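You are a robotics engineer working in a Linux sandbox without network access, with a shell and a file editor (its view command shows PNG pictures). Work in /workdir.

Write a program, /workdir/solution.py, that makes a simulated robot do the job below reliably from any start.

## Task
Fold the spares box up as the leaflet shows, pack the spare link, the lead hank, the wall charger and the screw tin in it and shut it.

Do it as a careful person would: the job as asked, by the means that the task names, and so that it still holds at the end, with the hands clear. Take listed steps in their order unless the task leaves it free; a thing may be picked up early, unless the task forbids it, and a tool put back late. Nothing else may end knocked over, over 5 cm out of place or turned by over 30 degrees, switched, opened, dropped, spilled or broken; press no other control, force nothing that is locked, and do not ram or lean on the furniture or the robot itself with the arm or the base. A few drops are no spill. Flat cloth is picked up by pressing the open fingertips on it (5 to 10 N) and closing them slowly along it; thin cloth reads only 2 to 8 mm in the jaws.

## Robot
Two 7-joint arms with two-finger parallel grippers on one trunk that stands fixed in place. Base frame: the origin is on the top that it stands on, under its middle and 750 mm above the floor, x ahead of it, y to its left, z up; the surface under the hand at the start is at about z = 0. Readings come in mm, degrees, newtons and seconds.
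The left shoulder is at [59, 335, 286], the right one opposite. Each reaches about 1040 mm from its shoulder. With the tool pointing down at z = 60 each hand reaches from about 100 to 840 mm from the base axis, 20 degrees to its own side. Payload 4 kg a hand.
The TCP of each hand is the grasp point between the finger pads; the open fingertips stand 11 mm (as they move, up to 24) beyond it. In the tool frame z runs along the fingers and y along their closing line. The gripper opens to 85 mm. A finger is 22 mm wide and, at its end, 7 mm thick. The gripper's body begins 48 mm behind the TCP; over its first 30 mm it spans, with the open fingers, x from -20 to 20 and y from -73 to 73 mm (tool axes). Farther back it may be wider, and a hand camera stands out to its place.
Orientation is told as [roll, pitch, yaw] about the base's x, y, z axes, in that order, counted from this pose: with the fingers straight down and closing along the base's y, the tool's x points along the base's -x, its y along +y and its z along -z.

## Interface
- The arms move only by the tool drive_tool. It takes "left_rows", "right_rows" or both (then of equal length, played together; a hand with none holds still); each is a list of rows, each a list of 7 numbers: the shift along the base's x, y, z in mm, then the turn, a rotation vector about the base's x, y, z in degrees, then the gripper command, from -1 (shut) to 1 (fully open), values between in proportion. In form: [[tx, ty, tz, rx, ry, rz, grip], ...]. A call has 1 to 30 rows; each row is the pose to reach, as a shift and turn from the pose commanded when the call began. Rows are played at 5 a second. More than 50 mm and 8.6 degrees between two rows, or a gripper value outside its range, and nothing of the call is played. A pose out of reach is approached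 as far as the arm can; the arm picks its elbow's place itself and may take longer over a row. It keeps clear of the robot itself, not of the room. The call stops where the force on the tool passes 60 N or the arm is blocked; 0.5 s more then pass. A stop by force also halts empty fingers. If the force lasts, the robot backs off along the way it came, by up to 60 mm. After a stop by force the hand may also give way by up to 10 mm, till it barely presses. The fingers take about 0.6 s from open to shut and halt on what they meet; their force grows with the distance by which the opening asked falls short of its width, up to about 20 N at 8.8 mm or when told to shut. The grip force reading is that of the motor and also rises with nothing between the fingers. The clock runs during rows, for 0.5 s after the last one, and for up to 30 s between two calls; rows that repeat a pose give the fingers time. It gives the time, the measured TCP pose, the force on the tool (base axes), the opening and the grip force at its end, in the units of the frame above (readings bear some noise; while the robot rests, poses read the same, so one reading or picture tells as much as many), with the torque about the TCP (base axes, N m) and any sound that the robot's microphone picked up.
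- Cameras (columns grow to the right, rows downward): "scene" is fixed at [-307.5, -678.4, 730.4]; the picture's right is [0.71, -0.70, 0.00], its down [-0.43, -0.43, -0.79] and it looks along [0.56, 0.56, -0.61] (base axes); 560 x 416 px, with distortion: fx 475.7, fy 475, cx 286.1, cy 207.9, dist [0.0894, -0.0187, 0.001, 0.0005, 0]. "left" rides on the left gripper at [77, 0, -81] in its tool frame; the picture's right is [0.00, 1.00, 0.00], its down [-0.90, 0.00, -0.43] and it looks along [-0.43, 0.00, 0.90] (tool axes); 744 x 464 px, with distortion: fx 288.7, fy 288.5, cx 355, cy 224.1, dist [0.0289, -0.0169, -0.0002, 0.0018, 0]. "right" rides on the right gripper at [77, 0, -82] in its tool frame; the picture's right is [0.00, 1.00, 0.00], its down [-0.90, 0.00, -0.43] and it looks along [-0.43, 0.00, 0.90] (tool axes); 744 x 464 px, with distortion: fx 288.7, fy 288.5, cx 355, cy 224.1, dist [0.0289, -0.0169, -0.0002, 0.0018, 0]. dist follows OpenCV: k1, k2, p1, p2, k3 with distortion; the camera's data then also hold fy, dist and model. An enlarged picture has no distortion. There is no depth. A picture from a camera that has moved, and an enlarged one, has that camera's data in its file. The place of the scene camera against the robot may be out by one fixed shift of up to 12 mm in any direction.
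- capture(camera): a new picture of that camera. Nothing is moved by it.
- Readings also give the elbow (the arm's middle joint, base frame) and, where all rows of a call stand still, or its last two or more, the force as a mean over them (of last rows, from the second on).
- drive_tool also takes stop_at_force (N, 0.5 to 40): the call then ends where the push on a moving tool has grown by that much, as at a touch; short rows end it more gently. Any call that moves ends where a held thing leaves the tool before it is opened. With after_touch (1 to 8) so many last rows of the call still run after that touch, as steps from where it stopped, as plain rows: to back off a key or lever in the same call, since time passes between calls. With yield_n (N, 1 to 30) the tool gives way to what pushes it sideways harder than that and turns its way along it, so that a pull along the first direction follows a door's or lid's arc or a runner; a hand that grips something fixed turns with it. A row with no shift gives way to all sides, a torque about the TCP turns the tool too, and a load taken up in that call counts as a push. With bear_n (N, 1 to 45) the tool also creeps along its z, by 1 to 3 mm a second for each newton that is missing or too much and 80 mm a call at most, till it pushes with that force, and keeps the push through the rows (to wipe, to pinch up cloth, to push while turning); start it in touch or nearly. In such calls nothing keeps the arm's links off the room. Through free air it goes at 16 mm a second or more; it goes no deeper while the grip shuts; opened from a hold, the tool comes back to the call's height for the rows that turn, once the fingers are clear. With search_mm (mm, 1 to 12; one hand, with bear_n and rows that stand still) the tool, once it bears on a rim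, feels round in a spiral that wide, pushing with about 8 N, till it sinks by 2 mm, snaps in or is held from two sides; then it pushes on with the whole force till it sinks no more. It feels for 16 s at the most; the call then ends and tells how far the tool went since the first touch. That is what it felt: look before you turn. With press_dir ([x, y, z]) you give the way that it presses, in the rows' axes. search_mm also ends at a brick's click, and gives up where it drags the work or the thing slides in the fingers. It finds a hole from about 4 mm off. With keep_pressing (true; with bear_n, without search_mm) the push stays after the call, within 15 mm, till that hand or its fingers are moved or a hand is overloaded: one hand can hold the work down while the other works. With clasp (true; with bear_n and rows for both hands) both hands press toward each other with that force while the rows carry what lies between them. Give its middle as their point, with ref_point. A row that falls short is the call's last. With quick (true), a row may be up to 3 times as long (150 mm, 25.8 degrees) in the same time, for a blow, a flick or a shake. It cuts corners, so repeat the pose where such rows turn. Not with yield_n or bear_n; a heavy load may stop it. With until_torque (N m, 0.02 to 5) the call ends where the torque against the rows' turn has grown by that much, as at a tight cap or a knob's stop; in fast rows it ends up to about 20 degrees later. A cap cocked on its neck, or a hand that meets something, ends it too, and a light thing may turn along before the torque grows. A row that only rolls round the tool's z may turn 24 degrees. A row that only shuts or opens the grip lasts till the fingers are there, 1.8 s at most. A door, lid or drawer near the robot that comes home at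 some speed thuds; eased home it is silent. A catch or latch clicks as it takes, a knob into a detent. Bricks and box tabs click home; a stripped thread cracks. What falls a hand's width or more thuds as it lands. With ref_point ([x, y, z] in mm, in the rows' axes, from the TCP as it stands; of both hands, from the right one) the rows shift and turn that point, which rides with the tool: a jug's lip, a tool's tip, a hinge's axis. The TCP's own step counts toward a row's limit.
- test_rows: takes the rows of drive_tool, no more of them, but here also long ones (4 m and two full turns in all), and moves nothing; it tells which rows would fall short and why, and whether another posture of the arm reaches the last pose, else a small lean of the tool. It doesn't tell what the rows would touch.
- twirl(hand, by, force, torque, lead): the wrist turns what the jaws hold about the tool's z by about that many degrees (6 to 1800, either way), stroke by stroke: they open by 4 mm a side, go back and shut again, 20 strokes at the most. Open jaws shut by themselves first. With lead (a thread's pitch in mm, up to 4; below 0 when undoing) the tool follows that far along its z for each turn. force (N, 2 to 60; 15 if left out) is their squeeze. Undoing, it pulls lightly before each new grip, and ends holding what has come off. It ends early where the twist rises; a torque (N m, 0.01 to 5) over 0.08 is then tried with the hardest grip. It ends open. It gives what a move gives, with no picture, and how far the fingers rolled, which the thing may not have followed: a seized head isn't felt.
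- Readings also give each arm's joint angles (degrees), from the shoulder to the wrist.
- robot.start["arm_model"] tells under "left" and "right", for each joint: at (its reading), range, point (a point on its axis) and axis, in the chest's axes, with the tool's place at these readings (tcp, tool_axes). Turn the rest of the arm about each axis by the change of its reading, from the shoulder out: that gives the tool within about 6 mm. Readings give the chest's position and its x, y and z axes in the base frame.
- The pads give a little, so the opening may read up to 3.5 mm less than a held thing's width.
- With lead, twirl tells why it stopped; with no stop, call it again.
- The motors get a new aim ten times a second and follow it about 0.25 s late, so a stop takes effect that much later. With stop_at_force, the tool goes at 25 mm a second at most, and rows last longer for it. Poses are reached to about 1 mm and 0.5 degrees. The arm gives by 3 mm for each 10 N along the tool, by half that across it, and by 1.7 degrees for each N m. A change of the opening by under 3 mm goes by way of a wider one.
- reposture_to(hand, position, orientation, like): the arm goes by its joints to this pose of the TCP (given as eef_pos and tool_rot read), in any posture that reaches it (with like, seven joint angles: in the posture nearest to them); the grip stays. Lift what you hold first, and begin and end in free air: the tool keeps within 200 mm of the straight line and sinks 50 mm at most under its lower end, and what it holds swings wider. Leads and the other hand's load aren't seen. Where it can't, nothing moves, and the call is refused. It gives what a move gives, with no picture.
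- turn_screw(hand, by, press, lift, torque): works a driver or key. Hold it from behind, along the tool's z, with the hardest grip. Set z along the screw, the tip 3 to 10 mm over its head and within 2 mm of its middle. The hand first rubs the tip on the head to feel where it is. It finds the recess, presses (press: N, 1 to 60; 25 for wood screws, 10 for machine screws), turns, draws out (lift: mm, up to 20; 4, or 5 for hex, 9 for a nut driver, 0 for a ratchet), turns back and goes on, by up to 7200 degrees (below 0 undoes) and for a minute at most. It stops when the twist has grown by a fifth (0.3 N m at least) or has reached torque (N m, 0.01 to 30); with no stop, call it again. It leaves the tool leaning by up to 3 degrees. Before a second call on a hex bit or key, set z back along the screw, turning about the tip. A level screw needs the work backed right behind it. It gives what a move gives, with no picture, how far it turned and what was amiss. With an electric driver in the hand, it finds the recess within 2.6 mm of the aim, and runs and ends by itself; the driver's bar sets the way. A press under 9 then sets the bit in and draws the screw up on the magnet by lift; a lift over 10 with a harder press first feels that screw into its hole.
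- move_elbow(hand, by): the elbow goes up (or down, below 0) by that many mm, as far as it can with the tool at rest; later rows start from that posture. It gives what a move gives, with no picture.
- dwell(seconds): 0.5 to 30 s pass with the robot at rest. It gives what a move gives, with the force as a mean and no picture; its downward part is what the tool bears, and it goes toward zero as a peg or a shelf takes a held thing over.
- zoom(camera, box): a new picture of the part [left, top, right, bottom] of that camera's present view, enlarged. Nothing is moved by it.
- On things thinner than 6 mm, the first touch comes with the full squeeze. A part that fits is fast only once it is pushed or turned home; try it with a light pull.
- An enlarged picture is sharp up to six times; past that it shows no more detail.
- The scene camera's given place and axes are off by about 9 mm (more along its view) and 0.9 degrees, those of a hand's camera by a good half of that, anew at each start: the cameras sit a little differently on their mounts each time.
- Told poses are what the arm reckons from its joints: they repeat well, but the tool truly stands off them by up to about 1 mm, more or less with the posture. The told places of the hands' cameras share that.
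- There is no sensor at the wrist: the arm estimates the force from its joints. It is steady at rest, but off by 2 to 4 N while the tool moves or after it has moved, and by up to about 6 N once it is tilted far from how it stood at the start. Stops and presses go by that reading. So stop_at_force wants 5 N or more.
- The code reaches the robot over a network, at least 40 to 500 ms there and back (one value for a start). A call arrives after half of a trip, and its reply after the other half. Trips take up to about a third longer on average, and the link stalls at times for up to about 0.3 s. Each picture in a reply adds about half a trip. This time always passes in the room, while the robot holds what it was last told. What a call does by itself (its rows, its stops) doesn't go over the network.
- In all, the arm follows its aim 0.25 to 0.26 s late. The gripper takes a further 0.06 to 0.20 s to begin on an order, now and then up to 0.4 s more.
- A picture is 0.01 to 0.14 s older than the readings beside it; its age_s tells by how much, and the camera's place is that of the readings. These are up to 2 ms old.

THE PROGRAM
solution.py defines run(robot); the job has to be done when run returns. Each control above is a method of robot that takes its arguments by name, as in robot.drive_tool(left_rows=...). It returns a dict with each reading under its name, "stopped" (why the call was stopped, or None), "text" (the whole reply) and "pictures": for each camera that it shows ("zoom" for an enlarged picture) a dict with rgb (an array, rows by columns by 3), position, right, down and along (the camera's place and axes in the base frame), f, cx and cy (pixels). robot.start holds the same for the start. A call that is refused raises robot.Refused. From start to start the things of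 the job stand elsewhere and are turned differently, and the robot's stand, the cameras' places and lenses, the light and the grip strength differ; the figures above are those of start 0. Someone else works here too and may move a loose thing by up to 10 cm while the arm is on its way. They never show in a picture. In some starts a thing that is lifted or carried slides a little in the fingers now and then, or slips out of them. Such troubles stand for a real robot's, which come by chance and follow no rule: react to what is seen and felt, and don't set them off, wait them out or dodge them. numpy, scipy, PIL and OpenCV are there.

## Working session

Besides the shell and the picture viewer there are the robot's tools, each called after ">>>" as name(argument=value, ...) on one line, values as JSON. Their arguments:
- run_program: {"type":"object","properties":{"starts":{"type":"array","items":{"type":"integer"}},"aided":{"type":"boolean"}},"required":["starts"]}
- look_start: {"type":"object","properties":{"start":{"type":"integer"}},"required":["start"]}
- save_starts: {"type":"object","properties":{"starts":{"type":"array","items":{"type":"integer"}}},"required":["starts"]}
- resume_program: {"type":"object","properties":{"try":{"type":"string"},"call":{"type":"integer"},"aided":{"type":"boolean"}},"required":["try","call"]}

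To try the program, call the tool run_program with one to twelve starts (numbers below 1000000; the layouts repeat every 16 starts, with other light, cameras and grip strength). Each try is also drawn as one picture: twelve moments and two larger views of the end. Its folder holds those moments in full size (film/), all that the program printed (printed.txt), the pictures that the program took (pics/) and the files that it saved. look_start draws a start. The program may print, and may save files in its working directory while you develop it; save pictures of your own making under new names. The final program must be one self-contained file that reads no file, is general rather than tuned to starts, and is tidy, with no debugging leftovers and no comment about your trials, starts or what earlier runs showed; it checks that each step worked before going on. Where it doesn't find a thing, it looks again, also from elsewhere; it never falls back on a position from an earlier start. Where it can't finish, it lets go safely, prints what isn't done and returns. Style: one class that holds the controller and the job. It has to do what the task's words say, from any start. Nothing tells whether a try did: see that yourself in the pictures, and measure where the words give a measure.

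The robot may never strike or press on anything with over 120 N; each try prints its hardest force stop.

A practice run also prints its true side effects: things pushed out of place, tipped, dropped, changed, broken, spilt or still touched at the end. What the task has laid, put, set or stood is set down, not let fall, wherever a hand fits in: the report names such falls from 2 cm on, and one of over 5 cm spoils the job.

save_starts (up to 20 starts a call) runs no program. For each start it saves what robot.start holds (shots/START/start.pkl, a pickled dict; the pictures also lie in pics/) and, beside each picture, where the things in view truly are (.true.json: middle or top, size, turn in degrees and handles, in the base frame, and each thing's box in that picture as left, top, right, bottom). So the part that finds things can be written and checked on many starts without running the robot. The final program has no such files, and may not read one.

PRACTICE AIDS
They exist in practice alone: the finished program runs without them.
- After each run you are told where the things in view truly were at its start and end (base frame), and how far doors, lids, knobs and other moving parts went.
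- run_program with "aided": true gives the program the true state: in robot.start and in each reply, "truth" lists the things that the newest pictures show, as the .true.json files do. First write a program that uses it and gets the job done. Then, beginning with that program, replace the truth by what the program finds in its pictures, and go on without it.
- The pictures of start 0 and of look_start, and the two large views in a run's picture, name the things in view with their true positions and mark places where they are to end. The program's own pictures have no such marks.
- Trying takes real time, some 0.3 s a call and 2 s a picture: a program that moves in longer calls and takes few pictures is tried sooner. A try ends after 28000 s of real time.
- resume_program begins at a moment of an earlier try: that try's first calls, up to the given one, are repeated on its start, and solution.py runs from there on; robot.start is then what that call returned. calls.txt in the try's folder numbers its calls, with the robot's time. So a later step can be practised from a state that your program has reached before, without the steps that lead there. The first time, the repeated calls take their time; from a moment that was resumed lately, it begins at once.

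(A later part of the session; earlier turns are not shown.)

```bash
cd /workdir/src; cat a_head.py b_model.py
```

```text
"""Fold the spares box from its flat blank, pack it and shut it.

Lengths are in mm, angles in degrees. The box frame has its origin under the middle of the
floor, u toward the lid and v to the left of that; a box pose is (x, y, direction of u).
A hand pose is (x, y, z, yaw, lean_x, lean_y, opening), where the lean tells how far the wrist
tilts toward x and y.
"""
import contextlib
import itertools
from collections import namedtuple

import cv2
import numpy as np
from scipy.optimize import least_squares
from scipy.spatial.transform import Rotation

HANDS = SIDES = ('left', 'right')
SIGN = {'left': 1, 'right': -1}
OTHER = {'left': 'right', 'right': 'left'}
TOOL_DOWN = np.diag([-1.0, 1.0, -1.0])
SHOULDER = np.array([60.0, 330.0, 286.0])   # the left one; the right arm mirrors the left in all
UPPER_ARM, FOREARM = 421.0, 314.5
WRIST_BACK = 309.5          # from the TCP to the middle of the wrist
JOINT_LIMITS = np.array([175, 126, 175, 180, 175, 117, 175])
REACH = (244, 715)          # how near to its shoulder and how far from it the wrist can be
YAW_RANGE = (12, 343)       # of the left hand, counted from the way that its arm points
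STIFFNESS = 3.0             # N for each mm that the hand is kept from going down
FINGER = 22                 # its width
TRAVEL_Z = 140
HOME = (210, 190, 330, 0, 12, 0, 0)     # where the left hand waits and looks at the box; the right one mirrors it
PARKS = (HOME, (300, 300, 350, 30, 0, 0, 0), (300, 400, 400, 55, 0, 0, 0))   # farther out of the other's way
LOOKOUTS = (HOME, (190, 170, 330, 0, 26, 0, 0), (230, 130, 310, 180, 0, 0, 0))

# The blank: where its creases lie and how wide its panels are.
CARD = 3.0
END = 66.6                  # floor middle to the front and back creases
SIDE = 96.45                # floor middle to the side creases
EAR = 63.2                  # floor middle to the ear creases
WALL = 38.0
LID = 123.0
WING, WING_WIDTH = 92.0, 28.0
FLAP_WIDTH = 29.6
FRONT_WIDTH = 79.7          # front wall, wall top and inner wall together
RIM = 41.0                  # height of the finished walls

# The things to pack, in their order: size, and pose in the box.
THINGS = {
    'spare link': ((109, 19, 16), (35, -25, 90)),
    'lead hank': ((92, 33, 22), (1.5, 53, 0)),
    'wall charger': ((44, 34, 22), (-13, -52, 90)),
    'screw tin': ((35, 35, 18), (-13, 2, 90)),
}
# How they look from above. The outline: where its parts lie along the thing, their size and corner radius,
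# where spots of another colour lie, and the heights at which it shows toward the camera and away from it.
# The colour: the mix of red, green and blue in which the ground outshines the thing, the slope of a faint
# edge, and the ranges of its blue over red and of its green over the table's. Last, the least score.
Look = namedtuple('Look', 'parts size radius spots heights against faint blue light least')
LOOKS = {
    'spare link': Look((0,), (109, 18), 9, (-45, 45), (1, 16), (2.5, 0, -1.5), 0.04, (0.85, 1, 1.5, 1.8), (0.3, 0.55, 1.2, 1.5), 0.45),
    'lead hank': Look((-21, 21), (38, 27), 13, (0,), (6, 15), (1, 0, 0), 0.04, (0.5, 0.7, 1.3, 1.6), (0, 0.1, 0.55, 0.85), 0.4),
    'wall charger': Look((0,), (44, 34), 4, (), (2, 21), (1, 0, -0.7), 0.03, (1.3, 1.7, 8, 9), (0.2, 0.4, 1.6, 2), 0.62),
    'screw tin': Look((0,), (35, 35), 17.5, (), (18, 18), (0, 0, -1), 0.02, (0.8, 0.95, 1.25, 1.45), (0.8, 1.1, 8, 9), 0.72),
}
TABLE = ((150, 0), (380, 620))      # the part of the table's plane that is mapped: middle and half size
WORK_AREA = ((180, 0), (330, 430))  # and the part in which things are sought
TABLE_COLOUR = np.array([1.146, 1.0, 0.803])
CARRY_Z = 48                # the underside of a carried thing just clears the walls

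# A piece of two-handed work, in the box frame: ways to do it (each a cost and a list of strokes),
# poses in which the other hand may hold the box down, and the crease angles that it should leave.
# Some works add: balls that the moving card sweeps through (None if the holder may touch the card),
# poses in which the holder then presses the tabs home, more strokes for each hand that both make
# together, or how many of the last strokes are made after the holder has let go.
Work = namedtuple('Work', 'ways holds outcome swept presses together alone', defaults=((), None, {}, 0))


class Trouble(Exception):
    """A step could not be done as meant."""


class Slipped(Trouble):
    """What the hand carried has left it."""


def sin(a):
    return np.sin(np.radians(a))


def cos(a):
    return np.cos(np.radians(a))


def wrap(a, period=360):
    return (a + period / 2) % period - period / 2


def turn(vector):
    """Matrix of a rotation vector, or matrices of many."""
    return Rotation.from_rotvec(np.radians(vector)).as_matrix()


def spin(points, a):
    """Plane points turned about the origin."""
    return np.asarray(points, float) @ np.array([[cos(a), sin(a)], [-sin(a), cos(a)]])


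def to_base(points, frame):
    """Points (plane or spatial) of a frame (x, y, angle) in the base frame."""
    points = np.array(points, float)
    points[..., :2] = spin(points[..., :2], frame[2]) + frame[:2]
    return points


def from_base(points, frame):
    return spin(np.asarray(points, float)[..., :2] - frame[:2], -frame[2])


def tool_axes(poses):
    poses = np.asarray(poses, float)
    zero = np.zeros(poses.shape[:-1])
    lean = turn(np.stack([-poses[..., 5], poses[..., 4], zero], -1))
    return lean @ turn(np.stack([zero, zero, poses[..., 3]], -1)) @ TOOL_DOWN


def yaw_and_lean(axes):
    up = -axes[:, 2]
    lean = np.degrees(np.arccos(np.clip(up[2], -1, 1))) * up[:2] / max(np.linalg.norm(up[:2]), 1e-9)
    level = turn([lean[1], -lean[0], 0]) @ axes @ TOOL_DOWN
    return np.array([np.degrees(np.arctan2(level[1, 0], level[0, 0])), *lean])


def tip_length(opening):
    """How far the fingertips stand beyond the TCP."""
    return np.sqrt(57.5 ** 2 - (opening / 2 - 5.6) ** 2) - 33.1


def tip_pose(tip, yaw, lean=(0, 0), opening=0, pad=(0, 0)):
    """The pose with the middle of the fingertips at tip, or the pad that lies toward pad."""
    pose = np.array([0, 0, 0, yaw, *lean, opening], float)
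    axes = tool_axes(pose)
    offset = np.sign(axes[:2, 1] @ pad) * opening / 2
    pose[:3] = np.asarray(tip) - axes @ [0, offset, tip_length(opening)]
    return pose


def holds_at(spots, yaws=range(0, 360, 45), leans=(0, -8, 8, -16, 16)):
    """Poses with the shut fingertips on any of the spots."""
    return np.array([tip_pose(spot, yaw, lean) for spot in spots for yaw in yaws
                     for lean in itertools.product(leans, (0, -8, 8, -16, 16))])


def placed(hand, poses, frame):
    """Poses of a frame in the base frame, their yaw wound into the hand's range."""
    poses = to_base(poses, frame)
    poses[..., 4:6] = spin(poses[..., 4:6], frame[2])
    middle = SIGN[hand] * (np.mean(YAW_RANGE) - 55)
    poses[..., 3] = middle + wrap(poses[..., 3] + frame[2] - middle)
    return poses


def changed(pose, **values):
    pose = np.array(pose, float)
    for name, value in values.items():
        pose[('x', 'y', 'z', 'yaw', 'lean_x', 'lean_y', 'opening').index(name)] = value
    return pose


def in_steps(start, poses, step=35.0):
    """Rows along the poses, none too long or too sharply turned."""
    rows = []
    for pose in np.asarray(poses, float):
        change = pose - start
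        count = int(max(np.linalg.norm(change[:3]) / step, np.linalg.norm(change[3:6]) / 7.5) - 1e-6) + 1
        rows += [np.append(start[:6] + change[:6] * k / count, pose[6]) for k in range(1, count + 1)]
        start = pose
    return np.array(rows)


def hand_balls(poses, axes=None):
    """Balls (x, y, z, radius) that enclose the hand, its camera and the wrist at each pose."""
    poses = np.atleast_2d(np.asarray(poses, float))
    axes = tool_axes(poses) if axes is None else axes
    opening = poses[:, 6]
    share, tip = opening / 85, tip_length(opening)
    balls = [(0, 0, -105, 40), (0, 0, -145, 46), (0, 0, -190, 47), (0, 0, -235, 47), (0, 0, -280, 48),
             (0, 0, -320, 52), (-40, 0, -85, 22), (-40, 0, -108, 22), (80, 0, -93, 24), (52, 0, -108, 12)]
    for side in (1, -1):
        balls += [(0, side * (opening / 2 + 4), tip - 11, 11), (0, side * (opening / 2 + 4), tip - 30, 12),
                  (0, side * 15, -65, 25), (55, side * 25, -160, 28),
                  (0, side * (20 + 42 * share), -22 - 18 * share, 15),
                  (0, side * (36 + 26 * share), -42 - 19 * share, 15),
                  (0, side * (52 + 10 * share), -62 - 20 * share, 15)]
    balls = np.stack([np.stack(np.broadcast_arrays(*ball, opening)[:4], -1) for ball in balls], 1)
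    balls[..., :3] = poses[:, None, :3] + np.einsum('nij,nkj->nki', axes, balls[..., :3])
    return balls


def gaps(balls, others):
    """For each set of balls, its least distance from any of the others."""
    others = others.reshape(-1, 4)
    flat = balls.reshape(-1, 4)
    square = (flat[:, :3] ** 2).sum(1)[:, None] + (others[:, :3] ** 2).sum(1) - 2 * flat[:, :3] @ others[:, :3].T
    apart = (np.sqrt(np.maximum(square, 0)) - others[:, 3]).min(1) - flat[:, 3]
    return apart.reshape(balls.shape[:-1]).min(-1)


def wrists(poses):
    return poses[..., :3] - WRIST_BACK * tool_axes(poses)[..., 2]


def arm_line(hand, poses):
    """From the shoulder to the wrist, for the right arm mirrored."""
    return wrists(poses) * [1, SIGN[hand], 1] - SHOULDER


def posture(hand, pose):
    """Joint angles for a pose that keep the elbow up, a little outward, and no joint near its end."""
    line = arm_line(hand, pose)
    span = np.linalg.norm(line)
    bend = np.degrees(np.arccos(np.clip((span ** 2 - UPPER_ARM ** 2 - FOREARM ** 2) / (2 * UPPER_ARM * FOREARM), -1, 1)))
    slope = np.degrees(np.arccos(line[2] / span) - np.arctan2(FOREARM * sin(bend), UPPER_ARM + FOREARM * cos(bend)))
    heading = np.degrees(np.arctan2(line[1], line[0]))
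    tool = tool_axes(pose * [1, 1, 1, SIGN[hand], 1, SIGN[hand], 1]) @ turn([0, 0, 180])
    options = []
    for swivel in np.array([4, 10, 16, 22, 30, 40]) * np.clip(slope / 25 - 0.3, 0, 1):
        upper = turn(-swivel * line / span) @ turn([0, 0, heading]) @ turn([0, slope, 0])
        shoulder = Rotation.from_matrix(upper).as_euler('ZYZ', degrees=True) * [-1, 1, 1] if swivel else (-heading, slope, 0)
        wrist = Rotation.from_matrix((upper @ turn([0, bend, 0])).T @ tool).as_euler('ZYZ', degrees=True)
        for wrist in (wrist, wrap(wrist * [1, -1, 1] + [180, 0, 180])):
            joints = np.array([*shoulder, bend, *wrist])
            margin = min((JOINT_LIMITS - np.abs(joints)).min(), 30)
            options.append((margin - 0.5 * abs(swivel - 16) - 0.15 * abs(joints[4]), joints))
    return max(options, key=lambda option: option[0])[1]


def swing_balls(hand, start, goal, joints):
    """Balls that enclose hand and forearm while the joints go from one pose's angles to another's."""
    joints = np.linspace(*joints, 24)
    mirror = np.array([1, SIGN[hand], 1])
    upper = Rotation.from_euler('ZYZ', joints[:, :3] * [-1, 1, 1], degrees=True)
    fore = upper * Rotation.from_euler('Y', joints[:, 3:4], degrees=True)
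    axes = (fore * Rotation.from_euler('ZYZ', joints[:, 4:] + [0, 0, 180], degrees=True)).as_matrix() * np.outer(mirror, mirror)
    elbow = (SHOULDER + upper.apply([0, 0, UPPER_ARM])) * mirror
    wrist = elbow + fore.apply([0, 0, FOREARM]) * mirror
    poses = np.linspace(start, goal, len(joints))
    tcp = wrist + WRIST_BACK * axes[:, :, 2]
    error = np.linspace(start[:3] - tcp[0], goal[:3] - tcp[-1], len(joints))     # the links are a little offset
    poses[:, :3] = tcp + error
    forearm = np.linspace(elbow, wrist + error, 7, axis=1)
    return np.concatenate([hand_balls(poses, axes), np.insert(forearm, 3, 46, axis=2)], axis=1)


def from_pole(hand, pose):
    """How far the upper arm and the forearm stay from the stand's pole."""
    heading, slope = posture(hand, pose)[:2]
    shoulder = SHOULDER * [1, SIGN[hand], 1]
    elbow = shoulder + UPPER_ARM * np.array([sin(slope) * cos(heading), -SIGN[hand] * sin(slope) * sin(heading), cos(slope)])
    return from_stand(np.vstack([np.linspace(shoulder, elbow, 12)[6:], np.linspace(elbow, wrists(pose), 12)])).min() - 46


def from_stand(points):
    """How far points lie from the robot's stand: its foot, bracket and leaning pole, and the arms' bases."""
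    x, y, z = np.moveaxis(points[..., :3], -1, 0)
    return np.min([np.hypot(np.maximum(np.hypot(x, y) - 40, 0), np.maximum(z - 90, 0)),
                   np.linalg.norm(np.maximum([np.abs(x + 10) - 78, np.abs(y) - 18, np.abs(z - 96) - 6], 0), axis=0),
                   np.hypot(x + np.maximum(z - 105, 0) / 6, y) - 20,
                   np.hypot(np.hypot(x - SHOULDER[0], np.abs(y) - SHOULDER[1]), np.maximum(z - 300, 0)) - 52], axis=0)


def outside(points, frame, size):
    """How far plane points lie outside a rectangle about a frame's origin (below 0 inside)."""
    over = np.abs(from_base(points, frame)) - np.asarray(size[:2]) / 2
    return np.linalg.norm(np.maximum(over, 0), axis=-1) + np.minimum(over.max(-1), 0)


def along_outline(corners, step):
    """Points along a closed outline."""
    corners = np.asarray(corners, float)
    return np.vstack([np.linspace(a, b, int(np.linalg.norm(b - a) / step) + 1, endpoint=False)
                      for a, b in zip(corners, np.roll(corners, -1, 0))])


def mirrored(half):
    return [*half, *[(u, -v) for u, v in half[::-1]]]


def thing_balls(name, pose, bottom=0):
    length, width, height = THINGS[name][0]
    along = np.linspace(-1, 1, 2 + length // 25) * (length - width) / 2
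    return np.array([(*to_base([u, 0], pose), bottom + height / 2, width / 2 + 2) for u in along])


# Each crease: the crease that carries it, a point on it and the way from it to its panel, and
# that panel's outline; all as on the flat blank. The floor is carried by nothing.
FLOOR = mirrored([(-END, 97), (END, 97)])
CREASES = {
    'front wall': (None, (-END, 0), (-1, 0), mirrored([(-105.5, 97.3), (-END, 97.3)])),
    'wall top': ('front wall', (-104.5, 0), (-1, 0), mirrored([(-111.1, 93.8), (-104.5, 93.8)])),
    'inner wall': ('wall top', (-111.1, 0), (-1, 0), mirrored([(-147.2, 91.3), (-111.1, 93.8)])),
    'back wall': (None, (END, 0), (1, 0), mirrored([(END, 97.3), (105.5, 97.3)])),
    'lid': ('back wall', (104.5, 0), (1, 0), mirrored([(104.5, 92.7), (227.8, 92.7)])),
    'lid flap': ('lid', (227.5, 0), (1, 0), mirrored([(227.5, 87), (257, 75.8)])),
}
for _name, _side in (('left', 1), ('right', -1)):
    for _part, _parent, _point, _out, _outline in (
            ('side', None, (0, SIDE), (0, 1), [(-EAR, SIDE), (-EAR, 134.7), (EAR, 134.7), (EAR, SIDE)]),
            ('front ear', _name + ' side', (-EAR, 0), (-1, 0), [(-EAR, 99), (-112.6, 99), (-112.6, 122.5), (-93, 132.8), (-EAR, 132.8)]),
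            ('back ear', _name + ' side', (EAR, 0), (1, 0), [(EAR, 99), (109, 99), (109, 122.5), (89.3, 132.8), (EAR, 132.8)]),
            ('lid wing', 'lid', (0, WING), (0, 1), [(109.7, WING), (113, 101), (125.5, 113.3), (143.5, 122), (209.7, 122), (220.3, WING)])):
        CREASES[f'{_name} {_part}'] = (_parent, *[np.multiply(p, (1, _side)) for p in (_point, _out, _outline)])
OUTLINES = [np.array(outline, float) for outline in (FLOOR, *[crease[3] for crease in CREASES.values()])]

# The angles of the finished tray's creases, and of those that shut it.
TRAY = {name: 89.5 for name in CREASES if 'lid' not in name and name != 'back wall'}
SHUT = {'back wall': 90, 'lid': 90, 'left lid wing': 86, 'right lid wing': 86}

# Creases that are sought together, and the angles at which they are tried.
BENDS = [(('front wall', 'wall top', 'inner wall'),
          [(a, *roll) for a in range(0, 101, 5) for roll in ((0, 0), (5, 40), (5, 80), (85, 0), (45, 85), (85, 92))]),
         (('back wall', 'lid'), list(itertools.product(range(0, 94, 3), range(0, 91, 9)))),
         *[([name], [[a] for a in range(-60 * ('ear' in name), 171, 5)])
           for name in CREASES if name.split()[-1] in ('side', 'ear', 'wing', 'flap')]]

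LEAFLET = (193.0, 420.0, 268.0)     # it stands like a tent: width, length of its ridge, height


def ear_name(side, end):
    return f"{'left' if side > 0 else 'right'} {'back' if end > 0 else 'front'} ear"


def from_leaflet(points, leaflet):
    """How far points lie from the standing leaflet."""
    width, length, height = LEAFLET
    across, along = np.moveaxis(np.abs(from_base(points, leaflet)), -1, 0)
    slope = ((across - width / 2) * height + points[..., 2] * width / 2) / np.hypot(height, width / 2)
    over = np.stack([np.maximum(slope, points[..., 2] - height), along - length / 2], -1)
    return np.linalg.norm(np.maximum(over, 0), axis=-1) + np.minimum(over.max(-1), 0)


def panel_frames(angles, box=(0, 0, 0)):
    """Axes and origin that take each panel from the flat blank to where these crease angles put it."""
    frames = {None: (turn([0, 0, box[2]]), np.array([*box[:2], 0.0]))}
    bends = turn([np.multiply((out[1], -out[0], 0), angles[name]) for name, (_, _, out, _) in CREASES.items()])
    for bend, (name, (parent, point, _, _)) in zip(bends, CREASES.items()):
        axes, origin = frames[parent]
        point = np.array([*point, CARD / 2])
        frames[name] = axes @ bend, origin + axes @ (point - bend @ point)
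    return [np.array(part) for part in zip(*frames.values())]


def panels(angles):
    """The panels' outlines in the box frame."""
    return [np.insert(outline, 2, CARD / 2, axis=1) @ axes.T + origin for outline, axes, origin in zip(OUTLINES, *panel_frames(angles))]


def carried_by(crease):
    """The numbers of the panels that move when a crease is bent."""
    return [1 + list(CREASES).index(crease), *[k for name in CREASES if CREASES[name][0] == crease for k in carried_by(name)]]


def card_surfaces():
    """For each panel the planes round it (normal, offset, 1 unless it is a cut edge), and marks
    along the rims of its faces (panel, point, direction)."""
    planes, marks = [], []
    for k, (name, outline) in enumerate(zip([None, *CREASES], OUTLINES)):
        creases = [CREASES[other][1:3] for other in CREASES if name in (other, CREASES[other][0])]
        sides = [(0, 0, -1, 0, 1), (0, 0, 1, CARD, 1)]
        for a, b in zip(outline, np.roll(outline, -1, 0)):
            length = np.linalg.norm(b - a)
            normal = spin(b - a, 90) / length
            normal *= np.sign(normal @ (a - outline.mean(0)))
            sides.append((*normal, 0, normal @ a, any(np.abs(([a, b] - np.array(point)) @ out).max() < 1.5 for point, out in creases)))
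            marks += [(k, *point, z, *(b - a) / length, 0) for z in (0, CARD) for point in np.linspace(a, b, 2 * int(length / 6) + 1)[1::2]]
        planes.append((sides * 2)[:8])
    return np.array(planes, float), np.array(marks)


PLANES, MARKS = card_surfaces()
```

```bash
cd /workdir/src; cat b_see.py
```

```text
# A picture without distortion, its camera's place and axes (right, down, along), and maps of how
# much each pixel looks like white card and like the brown table.
View = namedtuple('View', 'hand rgb position axes f centre white brown')


def table_tint(rgb):
    """Red and blue gains that give the table, the commonest brown in the picture, its own colour."""
    pixels = cv2.blur(rgb.astype(np.float32), (5, 5)).reshape(-1, 3) + 1
    ratios = pixels[:, 2] / pixels[:, 0]
    counts, edges = np.histogram(ratios[pixels[:, 0] > 70], 25, (0.5, 0.8))
    table = np.median(pixels[np.abs(ratios - edges[counts.argmax()]) < 0.03], axis=0)
    return table[1] / table * TABLE_COLOUR


def make_view(hand, picture, tint):
    rgb, f, centre = picture['rgb'], picture['f'], np.array([picture['cx'], picture['cy']])
    if picture.get('dist') is not None:
        lens, plain = (np.array([[f, 0, centre[0]], [0, fy, centre[1]], [0, 0, 1]]) for fy in (picture['fy'], f))
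        rgb = cv2.undistort(rgb, lens, np.array(picture['dist']), None, plain)
    rgb = (rgb * tint).astype(np.float32)
    red, _, blue = cv2.split(cv2.GaussianBlur(rgb, (0, 0), 0.6))
    pale = (blue + 1) / (red + 1)
    lit = np.clip((red - 35) / 30, 0, 1)
    white = lit * np.interp(pale, (0.72, 0.97, 1.1, 1.25), (0, 1, 1, 0)).astype(np.float32)
    brown = lit * np.interp(pale, (0.74, 0.81), (1, 0)).astype(np.float32)
    axes = np.array([picture[name] for name in ('right', 'down', 'along')])
    return View(hand, rgb, np.array(picture['position']), axes, f, centre, white, brown)


def remounted(view, error):
    """The view with its camera shifted and turned, along and about its own axes."""
    return view._replace(position=view.position + error[:3] @ view.axes, axes=turn(error[3:]) @ view.axes)


def project(view, points):
    ahead = (points - view.position) @ view.axes.T
    return view.centre + view.f * ahead[..., :2] / np.maximum(ahead[..., 2:], 1)


def sample(image, pixels):
    pixels = np.clip(pixels, -9, 9999).astype(np.float32)
    return cv2.remap(image, pixels[..., 0], pixels[..., 1], cv2.INTER_LINEAR)


def shows_card(view, frames, pixels):
    """Which pixels should show a face of the card, and neither a cut edge nor what lies behind."""
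    normals = (PLANES[..., :3] @ frames[0].transpose(0, 2, 1)).transpose(1, 0, 2)
    offsets = PLANES[..., 3].T + (normals * (frames[1] - view.position)).sum(-1)
    rays = np.insert(pixels - view.centre, 2, view.f, axis=1) @ view.axes
    slopes = (normals @ rays.T + 1e-9).astype(np.float32)
    depths = offsets[..., None].astype(np.float32) / slopes
    entries = np.where(slopes < 0, depths, 0)
    first = entries.max(0)
    first[first >= np.where(slopes > 0, depths, np.inf).min(0)] = np.inf
    panel, each = first.argmin(0), np.arange(len(rays))
    return np.isfinite(first[panel, each]) & (PLANES[panel, entries[:, panel, each].argmax(0), 4] > 0)


def mark_points(frames, marks, along=0):
    panel = marks[:, 0].astype(int)
    return np.einsum('nij,nj->ni', frames[0][panel], marks[:, 1:4] + along * marks[:, 4:]) + frames[1][panel]


def match_edges(view, frames, marks, reach):
    """Seek, within reach of each mark where the white should end, the pixel where it does.

    Gives those marks, the directions out of the white, the pixels found and how clear each is (below 0: it is not there)."""
    pixels = project(view, mark_points(frames, marks))
    out = spin(project(view, mark_points(frames, marks, 0.5)) - pixels, 90)
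    out /= np.linalg.norm(out, axis=1, keepdims=True) + 1e-9
    keep = np.flatnonzero(((pixels > 3) & (pixels < np.subtract(view.white.shape[::-1], 4))).all(1))
    for step in (0.15, 1.5):
        inner, outer = (shows_card(view, frames, pixels[keep] + side * step * out[keep]) for side in (-1, 1))
        out[keep[outer]] *= -1
        keep = keep[inner != outer]
    if not len(keep):
        return marks[keep], out[keep], pixels[keep], np.zeros(0)
    marks, pixels, out = marks[keep], pixels[keep], out[keep]
    offsets = np.arange(-reach - 2, reach + 2.1, 0.5)
    white, brown = (sample(image, pixels[:, None] + offsets[:, None] * out[:, None]) for image in (view.white, view.brown))
    falls = np.maximum(white[:, :-1] - white[:, 1:], 0)
    best = ((white[:, :-8] - white[:, 8:]) * (1 - 0.6 * (offsets[4:-4] / reach) ** 2)).argmax(1)
    window = np.take_along_axis(falls, best[:, None] + np.arange(8), 1)
    found = offsets[best] + 0.25 + window @ np.arange(8) / 2 / (window.sum(1) + 1e-6)
    clear = np.clip(3 * (white[:, :-8] - white[:, 8:])[np.arange(len(best)), best] - 0.2, 0, 1) * (1 - 0.6 * np.minimum((found / reach) ** 2, 1))
    inside = offsets < 0
    missing = np.maximum(brown[:, inside].mean(1), 0.4 * white[:, inside].mean(1))
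    return marks, out, pixels + found[:, None] * out, clear - (1 - clear) * missing


def card_score(views, box, angles, marks=MARKS, reach=3):
    """The clearness of all edges that the views should show with the box like this."""
    frames = panel_frames(angles, box)
    return np.concatenate([match_edges(view, frames, marks, reach)[3] for view in views])


def fit_card(views, box, angles, reaches, slip=100.0, loose=(), shift=0.0):
    """Fit the box to the edges in the views: its pose as far as it may slip, the angles of its loose
    creases, and the errors of the cameras' mounts as far as they may shift."""
    spread = np.array([*[slip] * 3, *[3 * (name in loose) for name in CREASES], *([shift] * 3 + [shift / 10] * 3) * len(HANDS)])
    start, free = np.array([*box, *angles.values(), *np.zeros(6 * len(HANDS))]), spread > 0

    def state(steps):
        values = start.copy()
        values[free] += steps * spread[free]
        return values[:3], dict(zip(CREASES, values[3:])), dict(zip(HANDS, values[3 + len(CREASES):].reshape(-1, 6)))

    def scene(steps):
        box, angles, errors = state(steps)
        return panel_frames(angles, box), [remounted(view, errors[view.hand]) if shift else view for view in views]

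    def misses(steps):
        frames, seen = scene(steps)
        return np.concatenate([((project(view, mark_points(frames, marks)) - found) * out).sum(1) * (clear > 0.25) * clear
                               for view, (marks, out, found, clear) in zip(seen, matches)])

    steps = np.zeros(free.sum())
    for reach in reaches:
        frames, seen = scene(steps)
        matches = [match_edges(view, frames, MARKS, reach) for view in seen]
        now = misses(steps)
        slopes = np.column_stack([(misses(steps + nudge) - now) / 1e-4 for nudge in 1e-4 * np.eye(len(steps))])
        change = np.zeros_like(steps)
        for scale in reach * np.array([1, 0.6, 0.4, 0.25, 0.25, 0.2]):      # Gauss-Newton with ever less heed to outliers
            weighted = slopes.T / (1 + ((now + slopes @ change) / scale) ** 2) ** 2 / 4
            change = -np.linalg.solve(weighted @ slopes + np.eye(len(steps)), weighted @ now + steps)
        steps += change
    return state(steps)


def read_box(views, box, angles, hoped, loose):
    """The box's pose, its crease angles and how well they fit, found from a rough pose, the former angles
    and those hoped for. These creases, and any whose panels are not where they should be, are tried at all angles."""
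    def refined(box, angles, reaches=(8, 6, 4, 3)):
        box, angles, _ = fit_card(views, box, angles, reaches, loose=loose)
        return card_score(views, box, angles).sum(), box, angles

    guesses = [angles, {**angles, **hoped}][:1 + bool(hoped)]
    best = max((refined(fit_card(views, box, guess, (32, 24, 16, 10))[0], guess) for guess in guesses), key=lambda fit: fit[0])
    for _ in range(3):
        before = best[0]
        for names, choices in (bend for bend in BENDS if bend[0][0] in loose):
            score, box, angles = best
            clear = card_score(views, box, angles, MARKS[np.isin(MARKS[:, 0], carried_by(names[0]))])
            if names[0] in hoped or (clear < -0.1).sum() > 4 + 0.15 * (clear > 0.4).sum():
                tries = [{**angles, **dict(zip(names, choice))} for choice in choices]
                other = refined(box, max(tries, key=lambda bent: card_score(views, box, bent, MARKS[::3], 5).sum()))
                best = other if other[0] > score + 10 else best
        if best[0] == before:
            break
    _, box, angles = refined(*best[1:], (4, 3))
    return box, angles, card_score(views, box, angles).mean()


def cells(middle, half, cell):
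    """The points of a map from above: rows run along x and columns along y."""
    return np.stack(np.meshgrid(*[m + np.arange(-(h // cell), h // cell + 1.0) * cell for m, h in zip(middle, half)], indexing='ij'), -1)


def from_above(view, image, points, z):
    """An image as it would lie on these points of the plane at height z."""
    return sample(image, project(view, np.insert(points, 2, z, axis=2)))


def stamp(outlines, angle, cell, margin):
    """A map, laid out like those from above, of how deep each cell lies in the turned outlines (below 0 outside)."""
    half = int((max(np.linalg.norm(outline, axis=1).max() for outline in outlines) + margin) / cell) + 1
    fine = np.zeros((6 * half + 3,) * 2, np.uint8)
    for outline in outlines:
        cv2.fillConvexPoly(fine, np.int32(16 * (spin(outline, angle)[:, ::-1] * 3 / cell + 3 * half + 1)), 1, shift=4)
    inner, outer = (cv2.distanceTransform(image, cv2.DIST_L2, 5)[1::3, 1::3] for image in (fine, 1 - fine))
    return (inner - outer) * cell / 3


def best_place(scores, angles, middle, cell):
    """The pose at which maps of scores, one for each angle, are highest, and that score."""
    scores = np.array(scores)
    k, *at = np.unravel_index(scores.argmax(), scores.shape)
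    return np.array([*(middle + (at - np.array(scores.shape[1:]) // 2) * cell), angles[k]]), scores.max()


def slide(image, kernel):
    return cv2.filter2D(image, -1, kernel.astype(np.float32), borderType=cv2.BORDER_CONSTANT)


def seek_box(views, angles, turns):
    """Roughly where on the table the card lies, turned one of these ways."""
    cell = 4
    card = np.mean([from_above(view, view.white - view.brown, cells(*TABLE, cell), CARD) for view in views], axis=0)
    depths = [stamp([panel[:, :2] for panel in panels(angles)], angle, cell, 16) for angle in turns]
    return best_place([slide(card, np.interp(depth, (-16, -4, 4, 16), (0, -1, 1, 0.1))) for depth in depths], turns, TABLE[0], cell)[0]


def thing_maps(view, name, points):
    """Maps from above of how much the view has the thing's colour, and of edges like those round it.

    An edge that faces the camera lies at the thing's foot, any other at its top."""
    look, cell = LOOKS[name], points[1, 0, 0] - points[0, 0, 0]
    level = np.median(view.rgb[::4, ::4, 1][view.brown[::4, ::4] > 0.9])
    edges = 0
    for z, facing in zip(look.heights, (1, -1)):
        rgb = cv2.GaussianBlur(from_above(view, view.rgb, points, z), (0, 0), max(0.6, 1.2 / cell)) + 1
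        slope = np.stack(np.gradient(np.log(rgb + 0.15 * level) @ look.against, cell), -1)
        steep = np.linalg.norm(slope, axis=-1, keepdims=True)
        edges += slope * steep / (steep ** 2 + look.faint ** 2) * (facing * (slope * (view.position[:2] - points)).sum(-1, keepdims=True) > 0)
    colour = np.interp(rgb[..., 2] / rgb[..., 0], look.blue, (0, 1, 1, 0)) * np.interp(rgb[..., 1] / level, look.light, (0, 1, 1, 0))
    return np.float32([colour, edges[..., 0], edges[..., 1]]) * cv2.erode(np.uint8(rgb.max(2) > 2), np.ones((5, 5)))


def match_thing(views, name, middle, half, cell, angles):
    """The pose at which the views show a thing best, and how well."""
    points, look = cells(middle, half, cell), LOOKS[name]
    maps = [thing_maps(view, name, points) for view in views]
    patch, scores = cells((0, 0), [THINGS[name][0][0] / 2 + 12] * 2, cell), []
    for angle in angles:
        away = np.min([outside(patch, (*spin((u, 0), angle), angle), np.subtract(look.size, 2 * look.radius))
                       for u in look.parts], axis=0) - look.radius
        core, rim = away < -2, np.exp(-(away / max(cell, 1.5)) ** 2)
        spots = sum(np.exp(-(np.linalg.norm(patch - spin((u, 0), angle), axis=-1) / 2.5) ** 2) for u in look.spots)
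        kernels = [core / core.sum() - 0.5 * spots / max(np.sum(spots), 1e-6), *np.gradient(away, cell) * rim / rim.sum()]
        found = [np.maximum(colour, 0) * np.maximum(along_x + along_y, 0) for colour, along_x, along_y in
                 ([slide(*pair) for pair in zip(images, kernels)] for images in maps)]
        scores.append(np.linalg.norm(found, axis=0))
    return best_place(scores, angles, np.array(middle), cell)


def seek_thing(views, name, middle, half):
    """A thing's pose within an area, or None if it does not show there."""
    turns = THINGS[name][0][0] != THINGS[name][0][1]
    pose, _ = match_thing(views, name, middle, half, 3, range(0, 180, 8) if turns else [0])
    pose, score = match_thing(views, name, pose[:2], (70, 70), 1, pose[2] + np.arange(-6, 7, 2) if turns else [0])
    return pose if score > LOOKS[name].least else None


def bare_table(views, box, cell):
    """A map from above of where any of the views sees the table or the flat blank on it."""
    points = cells(*TABLE, cell)
    blank = np.any([outside(from_base(points, box), (*(outline.min(0) + outline.max(0)) / 2, 0), np.ptp(outline, axis=0)) < 4
                    for outline in OUTLINES], axis=0)
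    return np.max([blank, *[from_above(view, view.brown, points, 0) for view in views]], axis=0)


def seek_edge(views, box):
    """How far ahead the table ends."""
    cell = 2
    x, y = np.moveaxis(cells(*TABLE, cell), -1, 0)
    share = bare_table(views, box, cell)[:, np.abs(y[0]) < SHOULDER[1]].mean(1)
    return x[np.argmax((share < 0.15) & (x[:, 0] > box[0])), 0]


def seek_leaflet(views, box, edge):
    """The leaflet's pose, or None. It shows as a long white edge on the table that ends in a corner."""
    cell = 3
    points, patch, table = cells(*TABLE, cell), cells((0, 0), (170, 170), cell), bare_table(views, box, cell)
    white = np.max([from_above(view, view.white, points, 0) for view in views], axis=0) * (1 - table)
    x, y = np.moveaxis(points, -1, 0)
    free = (np.hypot(x - SHOULDER[0], np.abs(y) - SHOULDER[1]) > 160) & (x < edge - 30)     # the arms are white too
    best, top = None, 0.4
    for side, angle in itertools.product((1, -1), range(0, 360, 2)):
        def share(image, inward, along):
            """The mean of a map over a strip that is measured from the corner."""
            strip = outside(patch, (*spin((np.mean(inward), side * np.mean(along)), angle), angle), (np.ptp(inward), np.ptp(along)))
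            weights = np.clip(0.5 - strip / cell, 0, 1)
            return slide(image, weights / weights.sum())

        scores = free * share(white, (0, 9), (0, 165)) * share(table, (-9, 0), (0, 165)) * share(table, (0, 9), (-30, 0))
        corner, score = best_place([scores], [angle], TABLE[0], cell)
        pose = np.array([*to_base(np.multiply(LEAFLET[:2], (0.5, side / 2)), corner), angle])
        if score > top and np.abs(spin(np.diag(LEAFLET[:2]), angle)[:, 0]).sum() / 2 + pose[0] < edge + 30:
            score *= 1 - table[outside(points, pose, LEAFLET) < 0].mean()
            best, top = (pose, score) if score > top else (best, top)
    return best
```

```bash
cd /workdir/src; cat c_ctl.py
```

```text
class BoxJob:
    """The controller of both arms and the job that it does."""

    def __init__(self, robot):
        self.robot = robot
        self.state = robot.start
        self.aim = {}                   # the pose last commanded to each hand
        for hand in HANDS:
            self.aim[hand] = np.array([0, 0, 0, 0, 0, 0, min(self.state[hand + '_gripper_width'], 85.0)])
            self.aim[hand] = self.measured(hand)
        self.heard = ''
        self.box = None                 # pose of the box
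        self.angles = dict.fromkeys(CREASES, 0.0)
        self.things = {}                # pose of each thing that lies on the table
        self.leaflet = None
        self.wall_x = self.edge_x = np.inf
        self.loose = set()              # creases that have been bent and are not locked
        self.hoped = {}                 # the angles that the work since the last look should have left
        self.seen = None                # the state at the last look
        self.tints = {}
        self.mounts = self.home_errors = dict.fromkeys(HANDS, np.zeros(6))     # the cameras' errors
        self.packed = []
        self.load = None                # the hand that carries something
        self.shunned = []               # grips that have not worked
        self.height = TRAVEL_Z          # at which the hands pass over the box
        self.berth = 4                  # kept from the stand; it grows when the robot holds a move back

    # ------------------------------------------------------------------ moving the arms

    def measured(self, hand):
        yaw, *lean = yaw_and_lean(Rotation.from_euler('xyz', self.state[hand + '_tool_rot'], degrees=True).as_matrix() @ TOOL_DOWN)
        last = self.aim[hand]
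        return np.array([*self.state[hand + '_eef_pos'], last[3] + wrap(yaw - last[3]), *lean, last[6]])

    def rows(self, hand, poses):
        start = self.aim[hand]
        turns = Rotation.from_matrix(tool_axes(poses) @ tool_axes(start).T).as_rotvec(degrees=True)
        return np.column_stack([poses[:, :3] - start[:3], turns, poses[:, 6] / 42.5 - 1]).tolist()

    def go(self, hand, poses, step=35.0, **options):
        """Lead a hand along the poses. True if a touch that was asked for has ended the move."""
        return self.drive({hand: in_steps(self.aim[hand], poses, step)}, **options)

    def drive(self, paths, carrying=False, **options):
        """Lead one hand along its rows, or both along equally many."""
        moving, count = list(paths), max(map(len, paths.values()))
        paths = {hand: paths.get(hand, np.tile(self.aim[hand], (count, 1))) for hand in HANDS}
        while len(paths['left']):
            try:
                self.state = self.robot.drive_tool(**{hand + '_rows': self.rows(hand, paths[hand][:20]) for hand in moving}, **options)
            except self.robot.Refused as refusal:
                raise Trouble(f'the robot has refused a move ({refusal})') from refusal
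            text, stopped = self.state['text'], self.state['stopped']
            self.heard += ' '.join(line for line in text.splitlines() if line.startswith('heard'))
            if not stopped and 'short by' not in text:
                self.aim = {hand: path[:20][-1] for hand, path in paths.items()}
                paths = {hand: path[20:] for hand, path in paths.items()}
                continue
            moving = HANDS if stopped else moving
            self.aim.update({hand: self.measured(hand) for hand in moving})
            if not stopped:
                self.berth += 3 * ("robot's body" in text)
                raise Trouble('an arm cannot reach its pose')
            if 'held thing left' not in stopped:
                if 'stop_at_force' in options:
                    return True
                raise Trouble(stopped)
            if carrying:
                raise Slipped('the hand has lost what it held')
            row = int(stopped.split('row ')[1].split()[0]) - 1      # only the card has slid off a pad: go on
            for hand, path in paths.items():
                self.aim[hand][6] = path[row, 6]
                paths[hand] = np.vstack([np.linspace(self.aim[hand], path[row], 4)[1:-1], path[row:]])
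        return False

    def free_room(self, balls):
        """For each set of balls, its least distance from the robot's stand, the wall or the leaflet."""
        room = np.minimum(from_stand(balls) - self.berth, self.wall_x - balls[..., 0])
        if self.leaflet is not None:
            room = np.minimum(room, from_leaflet(balls, self.leaflet))
        return (room - balls[..., 3]).min(-1)

    def room(self, hand, poses, balls=None):
        """For each pose, the least room round the hand or before the end of the arm's range."""
        poses = np.atleast_2d(poses)
        line = arm_line(hand, poses)
        yaw = SIGN[hand] * poses[:, 3] - np.degrees(np.arctan2(line[:, 1], line[:, 0]))
        span = np.linalg.norm(line, axis=1)
        more_yaw = np.interp(span, (300, 380), (28, 0))     # a folded arm gains it by swinging its elbow
        return np.min([self.free_room(hand_balls(poses) if balls is None else balls),
                       span - REACH[0], REACH[1] - span, yaw - YAW_RANGE[0], YAW_RANGE[1] + more_yaw - yaw], axis=0)

    def arm_balls(self, hand):
        """Balls that enclose a whole arm as it stands."""
        joints = [SHOULDER * [1, SIGN[hand], 1], np.array(self.state[hand + '_elbow']), wrists(self.aim[hand])]
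        links = np.vstack([np.linspace(a, b, 9) for a, b in zip(joints, joints[1:])])
        return np.vstack([hand_balls(self.aim[hand])[0], np.column_stack([links, np.full(len(links), 50)])])

    def card_balls(self, above):
        """Balls along the edges of the card, as far as it stands above a height, in the box frame."""
        points = np.vstack([along_outline(panel, 12) for panel in panels(self.angles)])
        points = np.vstack([points[points[:, 2] > above], [0, 0, -1000]])
        return np.column_stack([points, np.full(len(points), 6)])

    def box_balls(self, above):
        return to_base(self.card_balls(above), self.box)

    def clearance(self, hand, poses, others):
        """The least room along a route, some more balls counted."""
        path = in_steps(poses[0], poses, 25)
        balls = hand_balls(path)
        return min(self.room(hand, path, balls).min(), gaps(balls, np.vstack(others)).min())

    @staticmethod
    def home(hand, place=HOME):
        return np.array(place, float) * [1, SIGN[hand], 1, SIGN[hand], 1, SIGN[hand], 1]

    def routes(self, hand, start, goal):
        """Routes by the joints between two poses in free air, those with room first."""
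        others = np.vstack([self.arm_balls(OTHER[hand]), *([] if self.box is None else [self.box_balls(5)])])

        def least_room(balls):
            return min(self.free_room(balls).min(), gaps(balls, others).min())

        enough = min(least_room(hand_balls([start, goal])), 16) - 3
        stops = [None, *itertools.product((250, 170, 330), SIGN[hand] * np.array([110, 200, 20, -80]))]
        tight = []
        for stop, rise, sink in itertools.product(stops, (0, 240, 340), (0, 240, 340)):
            up, over = changed(start, z=max(rise, start[2])), changed(goal, z=max(sink, goal[2]))
            poses = [start, up, *([changed(pose, x=stop[0], y=stop[1]) for pose in (up, over)] if stop else []), over, goal]
            poses = [start] + [pose for last, pose in zip(poses, poses[1:]) if np.abs(pose - last)[:6].max() > 1]
            joints = [self.state[hand + '_joint angles']] + [posture(hand, pose) for pose in poses[1:]]
            room = min((least_room(swing_balls(hand, *poses[k:k + 2], joints[k:k + 2])) for k in range(len(poses) - 1)), default=enough)
            if room >= enough:
                yield poses[1:]
            elif room > min(enough, 0) - 5:
                tight.append((room, poses[1:]))
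        yield from (poses for _, poses in sorted(tight, key=lambda route: -route[0]))

    def travel(self, hand, goal):
        """Go straight up, across by the joints, so that the elbow keeps its place, and straight down."""
        if np.abs(self.aim[hand] - goal).max() < 2:
            return
        if self.aim[hand][2] < self.height - 1:
            up = changed(self.aim[hand], z=self.height)
            self.go(hand, [up, changed(up, opening=goal[6])], 45)
        over = changed(goal, z=max(goal[2], self.height))
        for _ in range(4):
            for route in itertools.islice(self.routes(hand, self.aim[hand], over), 6):
                if not route or self.swing(hand, route[0]):
                    break
            else:
                raise Trouble(f'the {hand} hand has no free way')
            if all(self.swing(hand, pose) for pose in route[1:]):
                return np.abs(self.aim[hand] - goal).max() > 0.1 and self.go(hand, [over, goal], 45)
        raise Trouble(f'the {hand} hand has no free way')

    def swing(self, hand, pose):
        """Go to a pose by the joints. False if the robot will not."""
        orientation = Rotation.from_matrix(tool_axes(pose) @ TOOL_DOWN).as_euler('xyz', degrees=True)
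        try:
            self.state = self.robot.reposture_to(hand=hand, position=pose[:3].tolist(), orientation=orientation.tolist(),
                                                 like=posture(hand, pose).tolist())
        except self.robot.Refused:
            return False
        self.aim[hand] = changed(pose, opening=self.aim[hand][6])
        if self.state['stopped']:
            self.aim = {each: self.measured(each) for each in HANDS}
            raise Trouble(self.state['stopped'])
        return True

    def go_home(self, *hands):
        """Take the hands to their waiting places; one that is hemmed in by the other goes second."""
        first, *others = hands or sorted(HANDS, key=lambda hand: self.aim[hand][2])
        try:
            self.travel(first, self.home(first))
        except Trouble:
            self.travel(OTHER[first], self.home(OTHER[first], PARKS[-1]))
            others = first, OTHER[first]
        for hand in others:
            self.travel(hand, self.home(hand))

    def make_way(self, hand, path):
        """Take the other hand out of the way of this one's path."""
        balls = hand_balls([*path, *[changed(pose, z=self.height) for pose in path]])
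        places = [self.home(OTHER[hand], place) for place in PARKS]
        self.travel(OTHER[hand], max(places, key=lambda place: min(gaps(hand_balls(place), balls).min(), 40)))

    # ------------------------------------------------------------------ working on the box

    def footprint(self):
        """Points round the card as it now stands, in the box frame."""
        corners = np.vstack([panel[:, :2] for panel in panels(self.angles)])
        return along_outline(cv2.convexHull(corners.astype(np.float32))[:, 0], 12)

    def box_room(self, footprint, box):
        points = to_base(footprint, box)
        room = self.wall_x - points[:, 0].max()
        if self.leaflet is not None:
            room = min(room, outside(points, self.leaflet, LEAFLET).min())
        return room

    def choices(self, work):
        """Each way to do the work with all its poses, and the holds that stay out of its way."""
        holds = work.holds
        if work.swept is not None:
            card = self.card_balls(holds[:, 2].min() - 17)
            holds = holds[gaps(hand_balls(holds), np.vstack([card, *work.swept])) > -1]
        hold_balls = hand_balls(holds)
        choices = []
        for cost, strokes in work.ways:
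            poses = np.vstack(strokes)
            poses = np.vstack([poses, *[changed(poses[k], z=max(z, poses[k, 2])) for k in (0, -1) for z in (90, 170)]])
            poses = poses[np.unique(np.round(poses / 9), axis=0, return_index=True)[1]]
            apart = gaps(hold_balls, hand_balls(poses))
            push = strokes[0][-1][:2] - strokes[0][0][:2]
            lever = np.abs((holds[:, :2] - strokes[0][0][:2]) @ spin(push, 90)) / (np.linalg.norm(push) + 0.1)
            costs = cost + 0.4 * np.hypot(holds[:, 4], holds[:, 5]) + 0.15 * lever
            keep = apart > 5
            presses = work.presses
            if presses is not None:
                presses = presses[gaps(hand_balls(presses), hand_balls(strokes[-1])) > 5]
            if keep.any() and (presses is None or len(presses)):
                choices.append((costs[keep], strokes, poses, holds[keep], hold_balls[keep], apart[keep], presses))
        return choices

    def cast(self, choices, box, margin):
        """The best (hand, strokes, hold, press) with the box at this pose, or None."""
        best, top = None, -np.inf
        for costs, strokes, poses, holds, hold_balls, apart, presses in choices:
            for hand in HANDS:
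                path = placed(hand, poses, box)
                room, press = self.room(hand, path).min(), None
                if presses is not None and room >= margin:
                    pressing = placed(OTHER[hand], presses, box)
                    rooms = np.minimum(self.room(OTHER[hand], pressing), SIGN[hand] * (path[0, 1] - pressing[:, 1]) - 60)
                    pick = np.argmax(np.minimum(rooms, 14) - 0.3 * np.abs(presses[:, 5]) - 3 * np.abs(sin(presses[:, 3])) - 0.01 * np.abs(pressing[:, 3]))
                    room, press = min(room, rooms[pick]), presses[pick]
                if room < margin:
                    continue
                held = placed(OTHER[hand], holds, box)
                own_side = (SIGN[hand] * wrists(path)[:, 1]).min() - SIGN[hand] * wrists(held)[:, 1] - 40
                rooms = np.min([self.room(OTHER[hand], held, to_base(hold_balls, box)), apart + 3, own_side], axis=0)
                scores = np.minimum(np.minimum(rooms, room), 14) - costs + 0.15 * min(SIGN[hand] * path[0, 1], 0)
                scores -= 0.01 * (np.abs(held[:, 3]) + abs(path[0, 3]))
                scores[rooms < margin] = -np.inf
                if scores.max() > top:
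                    best, top = (hand, strokes, holds[scores.argmax()], press), scores.max()
        return best

    def stage_for(self, cast, wanted):
        """The box pose nearest to the wanted one at which the work can be done."""
        footprint = self.footprint()
        for margin, step in ((6, 10), (3, 5)):
            shifts = np.array(list(itertools.product(range(-100, 101, step), range(-90, 91, step), (0, -8, 8, -16, 16))), float)
            for shift in shifts[np.argsort(np.linalg.norm(shifts * [1, 1, 3], axis=1), kind='stable')]:
                box = wanted + shift
                if self.box_room(footprint, box) >= margin + 2 and cast(box, margin):
                    return box
        raise Trouble('there is no room to work on the box')

    def set_up(self, work, wanted):
        """Bring the box to where the work can be done and clear the table round it."""
        choices = self.choices(work)

        def cast_at(box, margin):
            rooms = [self.room(hand, placed(hand, np.vstack(strokes), box)).min() for hand, strokes in work.together.items()]
            return min(rooms, default=margin) >= margin and self.cast(choices, box, margin)

        for _ in range(7):
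            cast = abs(wrap(self.box[2] - wanted[2])) < 90 and cast_at(self.box, 1)
            if not cast:
                self.move_box(self.stage_for(cast_at, wanted))
            elif not self.clear_table([self.box], hand_balls(placed(cast[0], np.vstack(cast[1]), self.box))):
                return cast
            self.see()
        raise Trouble('the box does not come to rest where it can be worked on')

    def perform(self, work, wanted):
        """One hand holds the box down while the other makes the strokes."""
        hand, strokes, hold, press = self.set_up(work, wanted)
        holder = OTHER[hand]
        hold = placed(holder, hold, self.box)
        self.travel(holder, changed(hold, z=hold[2] + 100))
        self.check_box(holder)
        self.press(holder, hold, 34)
        self.travel(hand, placed(hand, strokes[0][0], self.box))
        box, anchor = self.box, self.measured(holder)[:2]
        self.expect(work.outcome)
        held = len(strokes) - work.alone
        for stroke in strokes[:held]:
            self.go(hand, placed(hand, stroke, self.box))
            self.box = box + np.append(self.measured(holder)[:2] - anchor, 0)     # it slides with the holder
        if work.alone:
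            self.let_go(holder)
        for stroke in strokes[held:]:
            self.go(hand, placed(hand, stroke, self.box))
        if press is not None:
            self.press_tabs(hand, press)
        if work.together:
            self.join_in(holder, work.together)
        self.go_home(hand, holder)

    def expect(self, angles):
        self.loose |= set(angles)
        self.hoped.update(angles)

    def let_go(self, holder):
        """Take the hand that bears on the front wall off it, and away from the lid."""
        hold = self.aim[holder]
        top = self.measured(holder)[2]
        self.go(holder, [*[changed(hold, z=z) for z in np.linspace(hold[2], top + 2, 4)[1:]],
                         changed(hold, x=hold[0] - 8, z=top + 5), changed(hold, x=hold[0] - 8, z=top + 25)])

    def press(self, hand, pose, force):
        """Come down on what lies under the fingertips at this pose and bear on it."""
        self.go(hand, [changed(pose, z=pose[2] + dz) for dz in (20, 10, 3, -2, -7)])
        self.bear(hand, force)

    def bear(self, hand, force):
        """Make a hand that presses down press with this force."""
        missing = force - self.state[hand + '_wrist_force'][2]
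        self.go(hand, [changed(self.aim[hand], z=self.aim[hand][2] - np.clip(missing / STIFFNESS, -3, 9))])

    def move_box(self, goal, sides=SIDES):
        """Pinch a raised side, which squares it, and slide the box; to turn it round, lift it over the things."""
        swing = wrap(goal[2] - self.box[2])
        raised = [SIGN[name] for name in sides if self.angles[name + ' side'] > 55]
        if not raised:
            return self.drag_box(goal)
        lift = 36 if abs(swing) > 90 else 0
        height = 27 if self.packed else 12
        best, top = None, -np.inf
        for swing in ([swing, swing - 360 * np.sign(swing)] if lift else [swing]):
            boxes = self.box_path(goal, swing)
            for hand, side, u, yaw, lean in itertools.product(HANDS, raised, (35, 0, -30), (0, 180), (0, 10, -10)):
                grip = tip_pose([u, side * SIDE, height], yaw, (lean, 0))
                path = np.array([placed(hand, grip, box) for box in boxes])
                path[:, 3] = path[0, 3] + boxes[:, 2] - boxes[0, 2]
                from_lid = gaps(hand_balls([changed(grip, z=z, opening=36) for z in range(50, 200, 25)]), self.card_balls(66)).min()
                room = min(self.room(hand, [changed(pose, opening=36) for pose in path]).min(), from_lid + 4)
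                score = min(room, 20) - 0.4 * abs(lean) - 0.05 * abs(u - 35)
                if room > 0 and score > top:
                    best, top = (hand, grip, side, boxes, path), score
        if best is None:
            raise Trouble('no hand can move the box')
        hand, grip, side, boxes, path = best
        if self.clear_table(boxes[-1:] if lift else boxes):
            return
        crease = 'left side' if side > 0 else 'right side'
        lean_out = 12 * cos(self.angles[crease])

        def astride(pose, box, opening):
            shift = spin([0, side * (opening / 12 + lean_out / 2)], box[2])
            return changed(pose, x=pose[0] + shift[0], y=pose[1] + shift[1], opening=opening)

        self.make_way(hand, path)
        self.travel(hand, changed(astride(path[0], boxes[0], 36), z=path[0, 2] + 100))
        self.check_box(hand)
        if crease in self.loose:
            self.expect({crease: 84})
        self.go(hand, [astride(path[0], boxes[0], 36)])
        self.go(hand, [astride(path[0], boxes[0], 18), path[0], path[0], path[0]])
        width = self.state[hand + '_gripper_width']
        if not 0.5 < width < 7:
            self.go(hand, [changed(path[0], opening=36)])
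            self.go_home(hand)
            raise Trouble('the hand has missed the side of the box')
        path[:, 2] += lift
        end = changed(path[-1], z=path[-1, 2] - lift)
        self.go(hand, [*path, end], 15, carrying=True)
        self.box = np.array(goal, float)
        self.go(hand, [astride(end, goal, 18), astride(end, goal, 36), astride(end, goal, 36)])
        self.go_home(hand)

    def box_path(self, goal, swing):
        """Box poses on the way to the goal. A long swing is made first, away from the post."""
        end = self.box[2] + swing
        keys = [self.box, *([(*self.box[:2], end)] if abs(swing) > 90 else []), (*goal[:2], end)]
        return np.vstack([np.linspace(a, b, int(np.abs(np.subtract(b, a)).max() / 6) + 2) for a, b in zip(keys, keys[1:])])

    def drag_box(self, goal):
        """Press both fingertips on the flat blank and slide it."""
        goal = np.array([*goal[:2], self.box[2] + np.clip(wrap(goal[2] - self.box[2]), -10, 10)])
        boxes = self.box_path(goal, goal[2] - self.box[2])
        if self.clear_table(boxes):
            return
        options = [(hand, np.array([placed(hand, tip_pose([u, 0, CARD - 4], yaw, opening=60), box) for box in boxes]))
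                   for hand in HANDS for u in (45, 0) for yaw in (0, 180)]
        hand, path = max(options, key=lambda option: min(self.room(*option).min(), 20))
        self.make_way(hand, path)
        self.travel(hand, changed(path[0], z=path[0, 2] + 100))
        self.check_box(hand)
        self.go(hand, [*[changed(path[0], z=path[0, 2] + dz) for dz in (20, 10, 4)], *path])
        self.box = goal
        self.go_home(hand)
```

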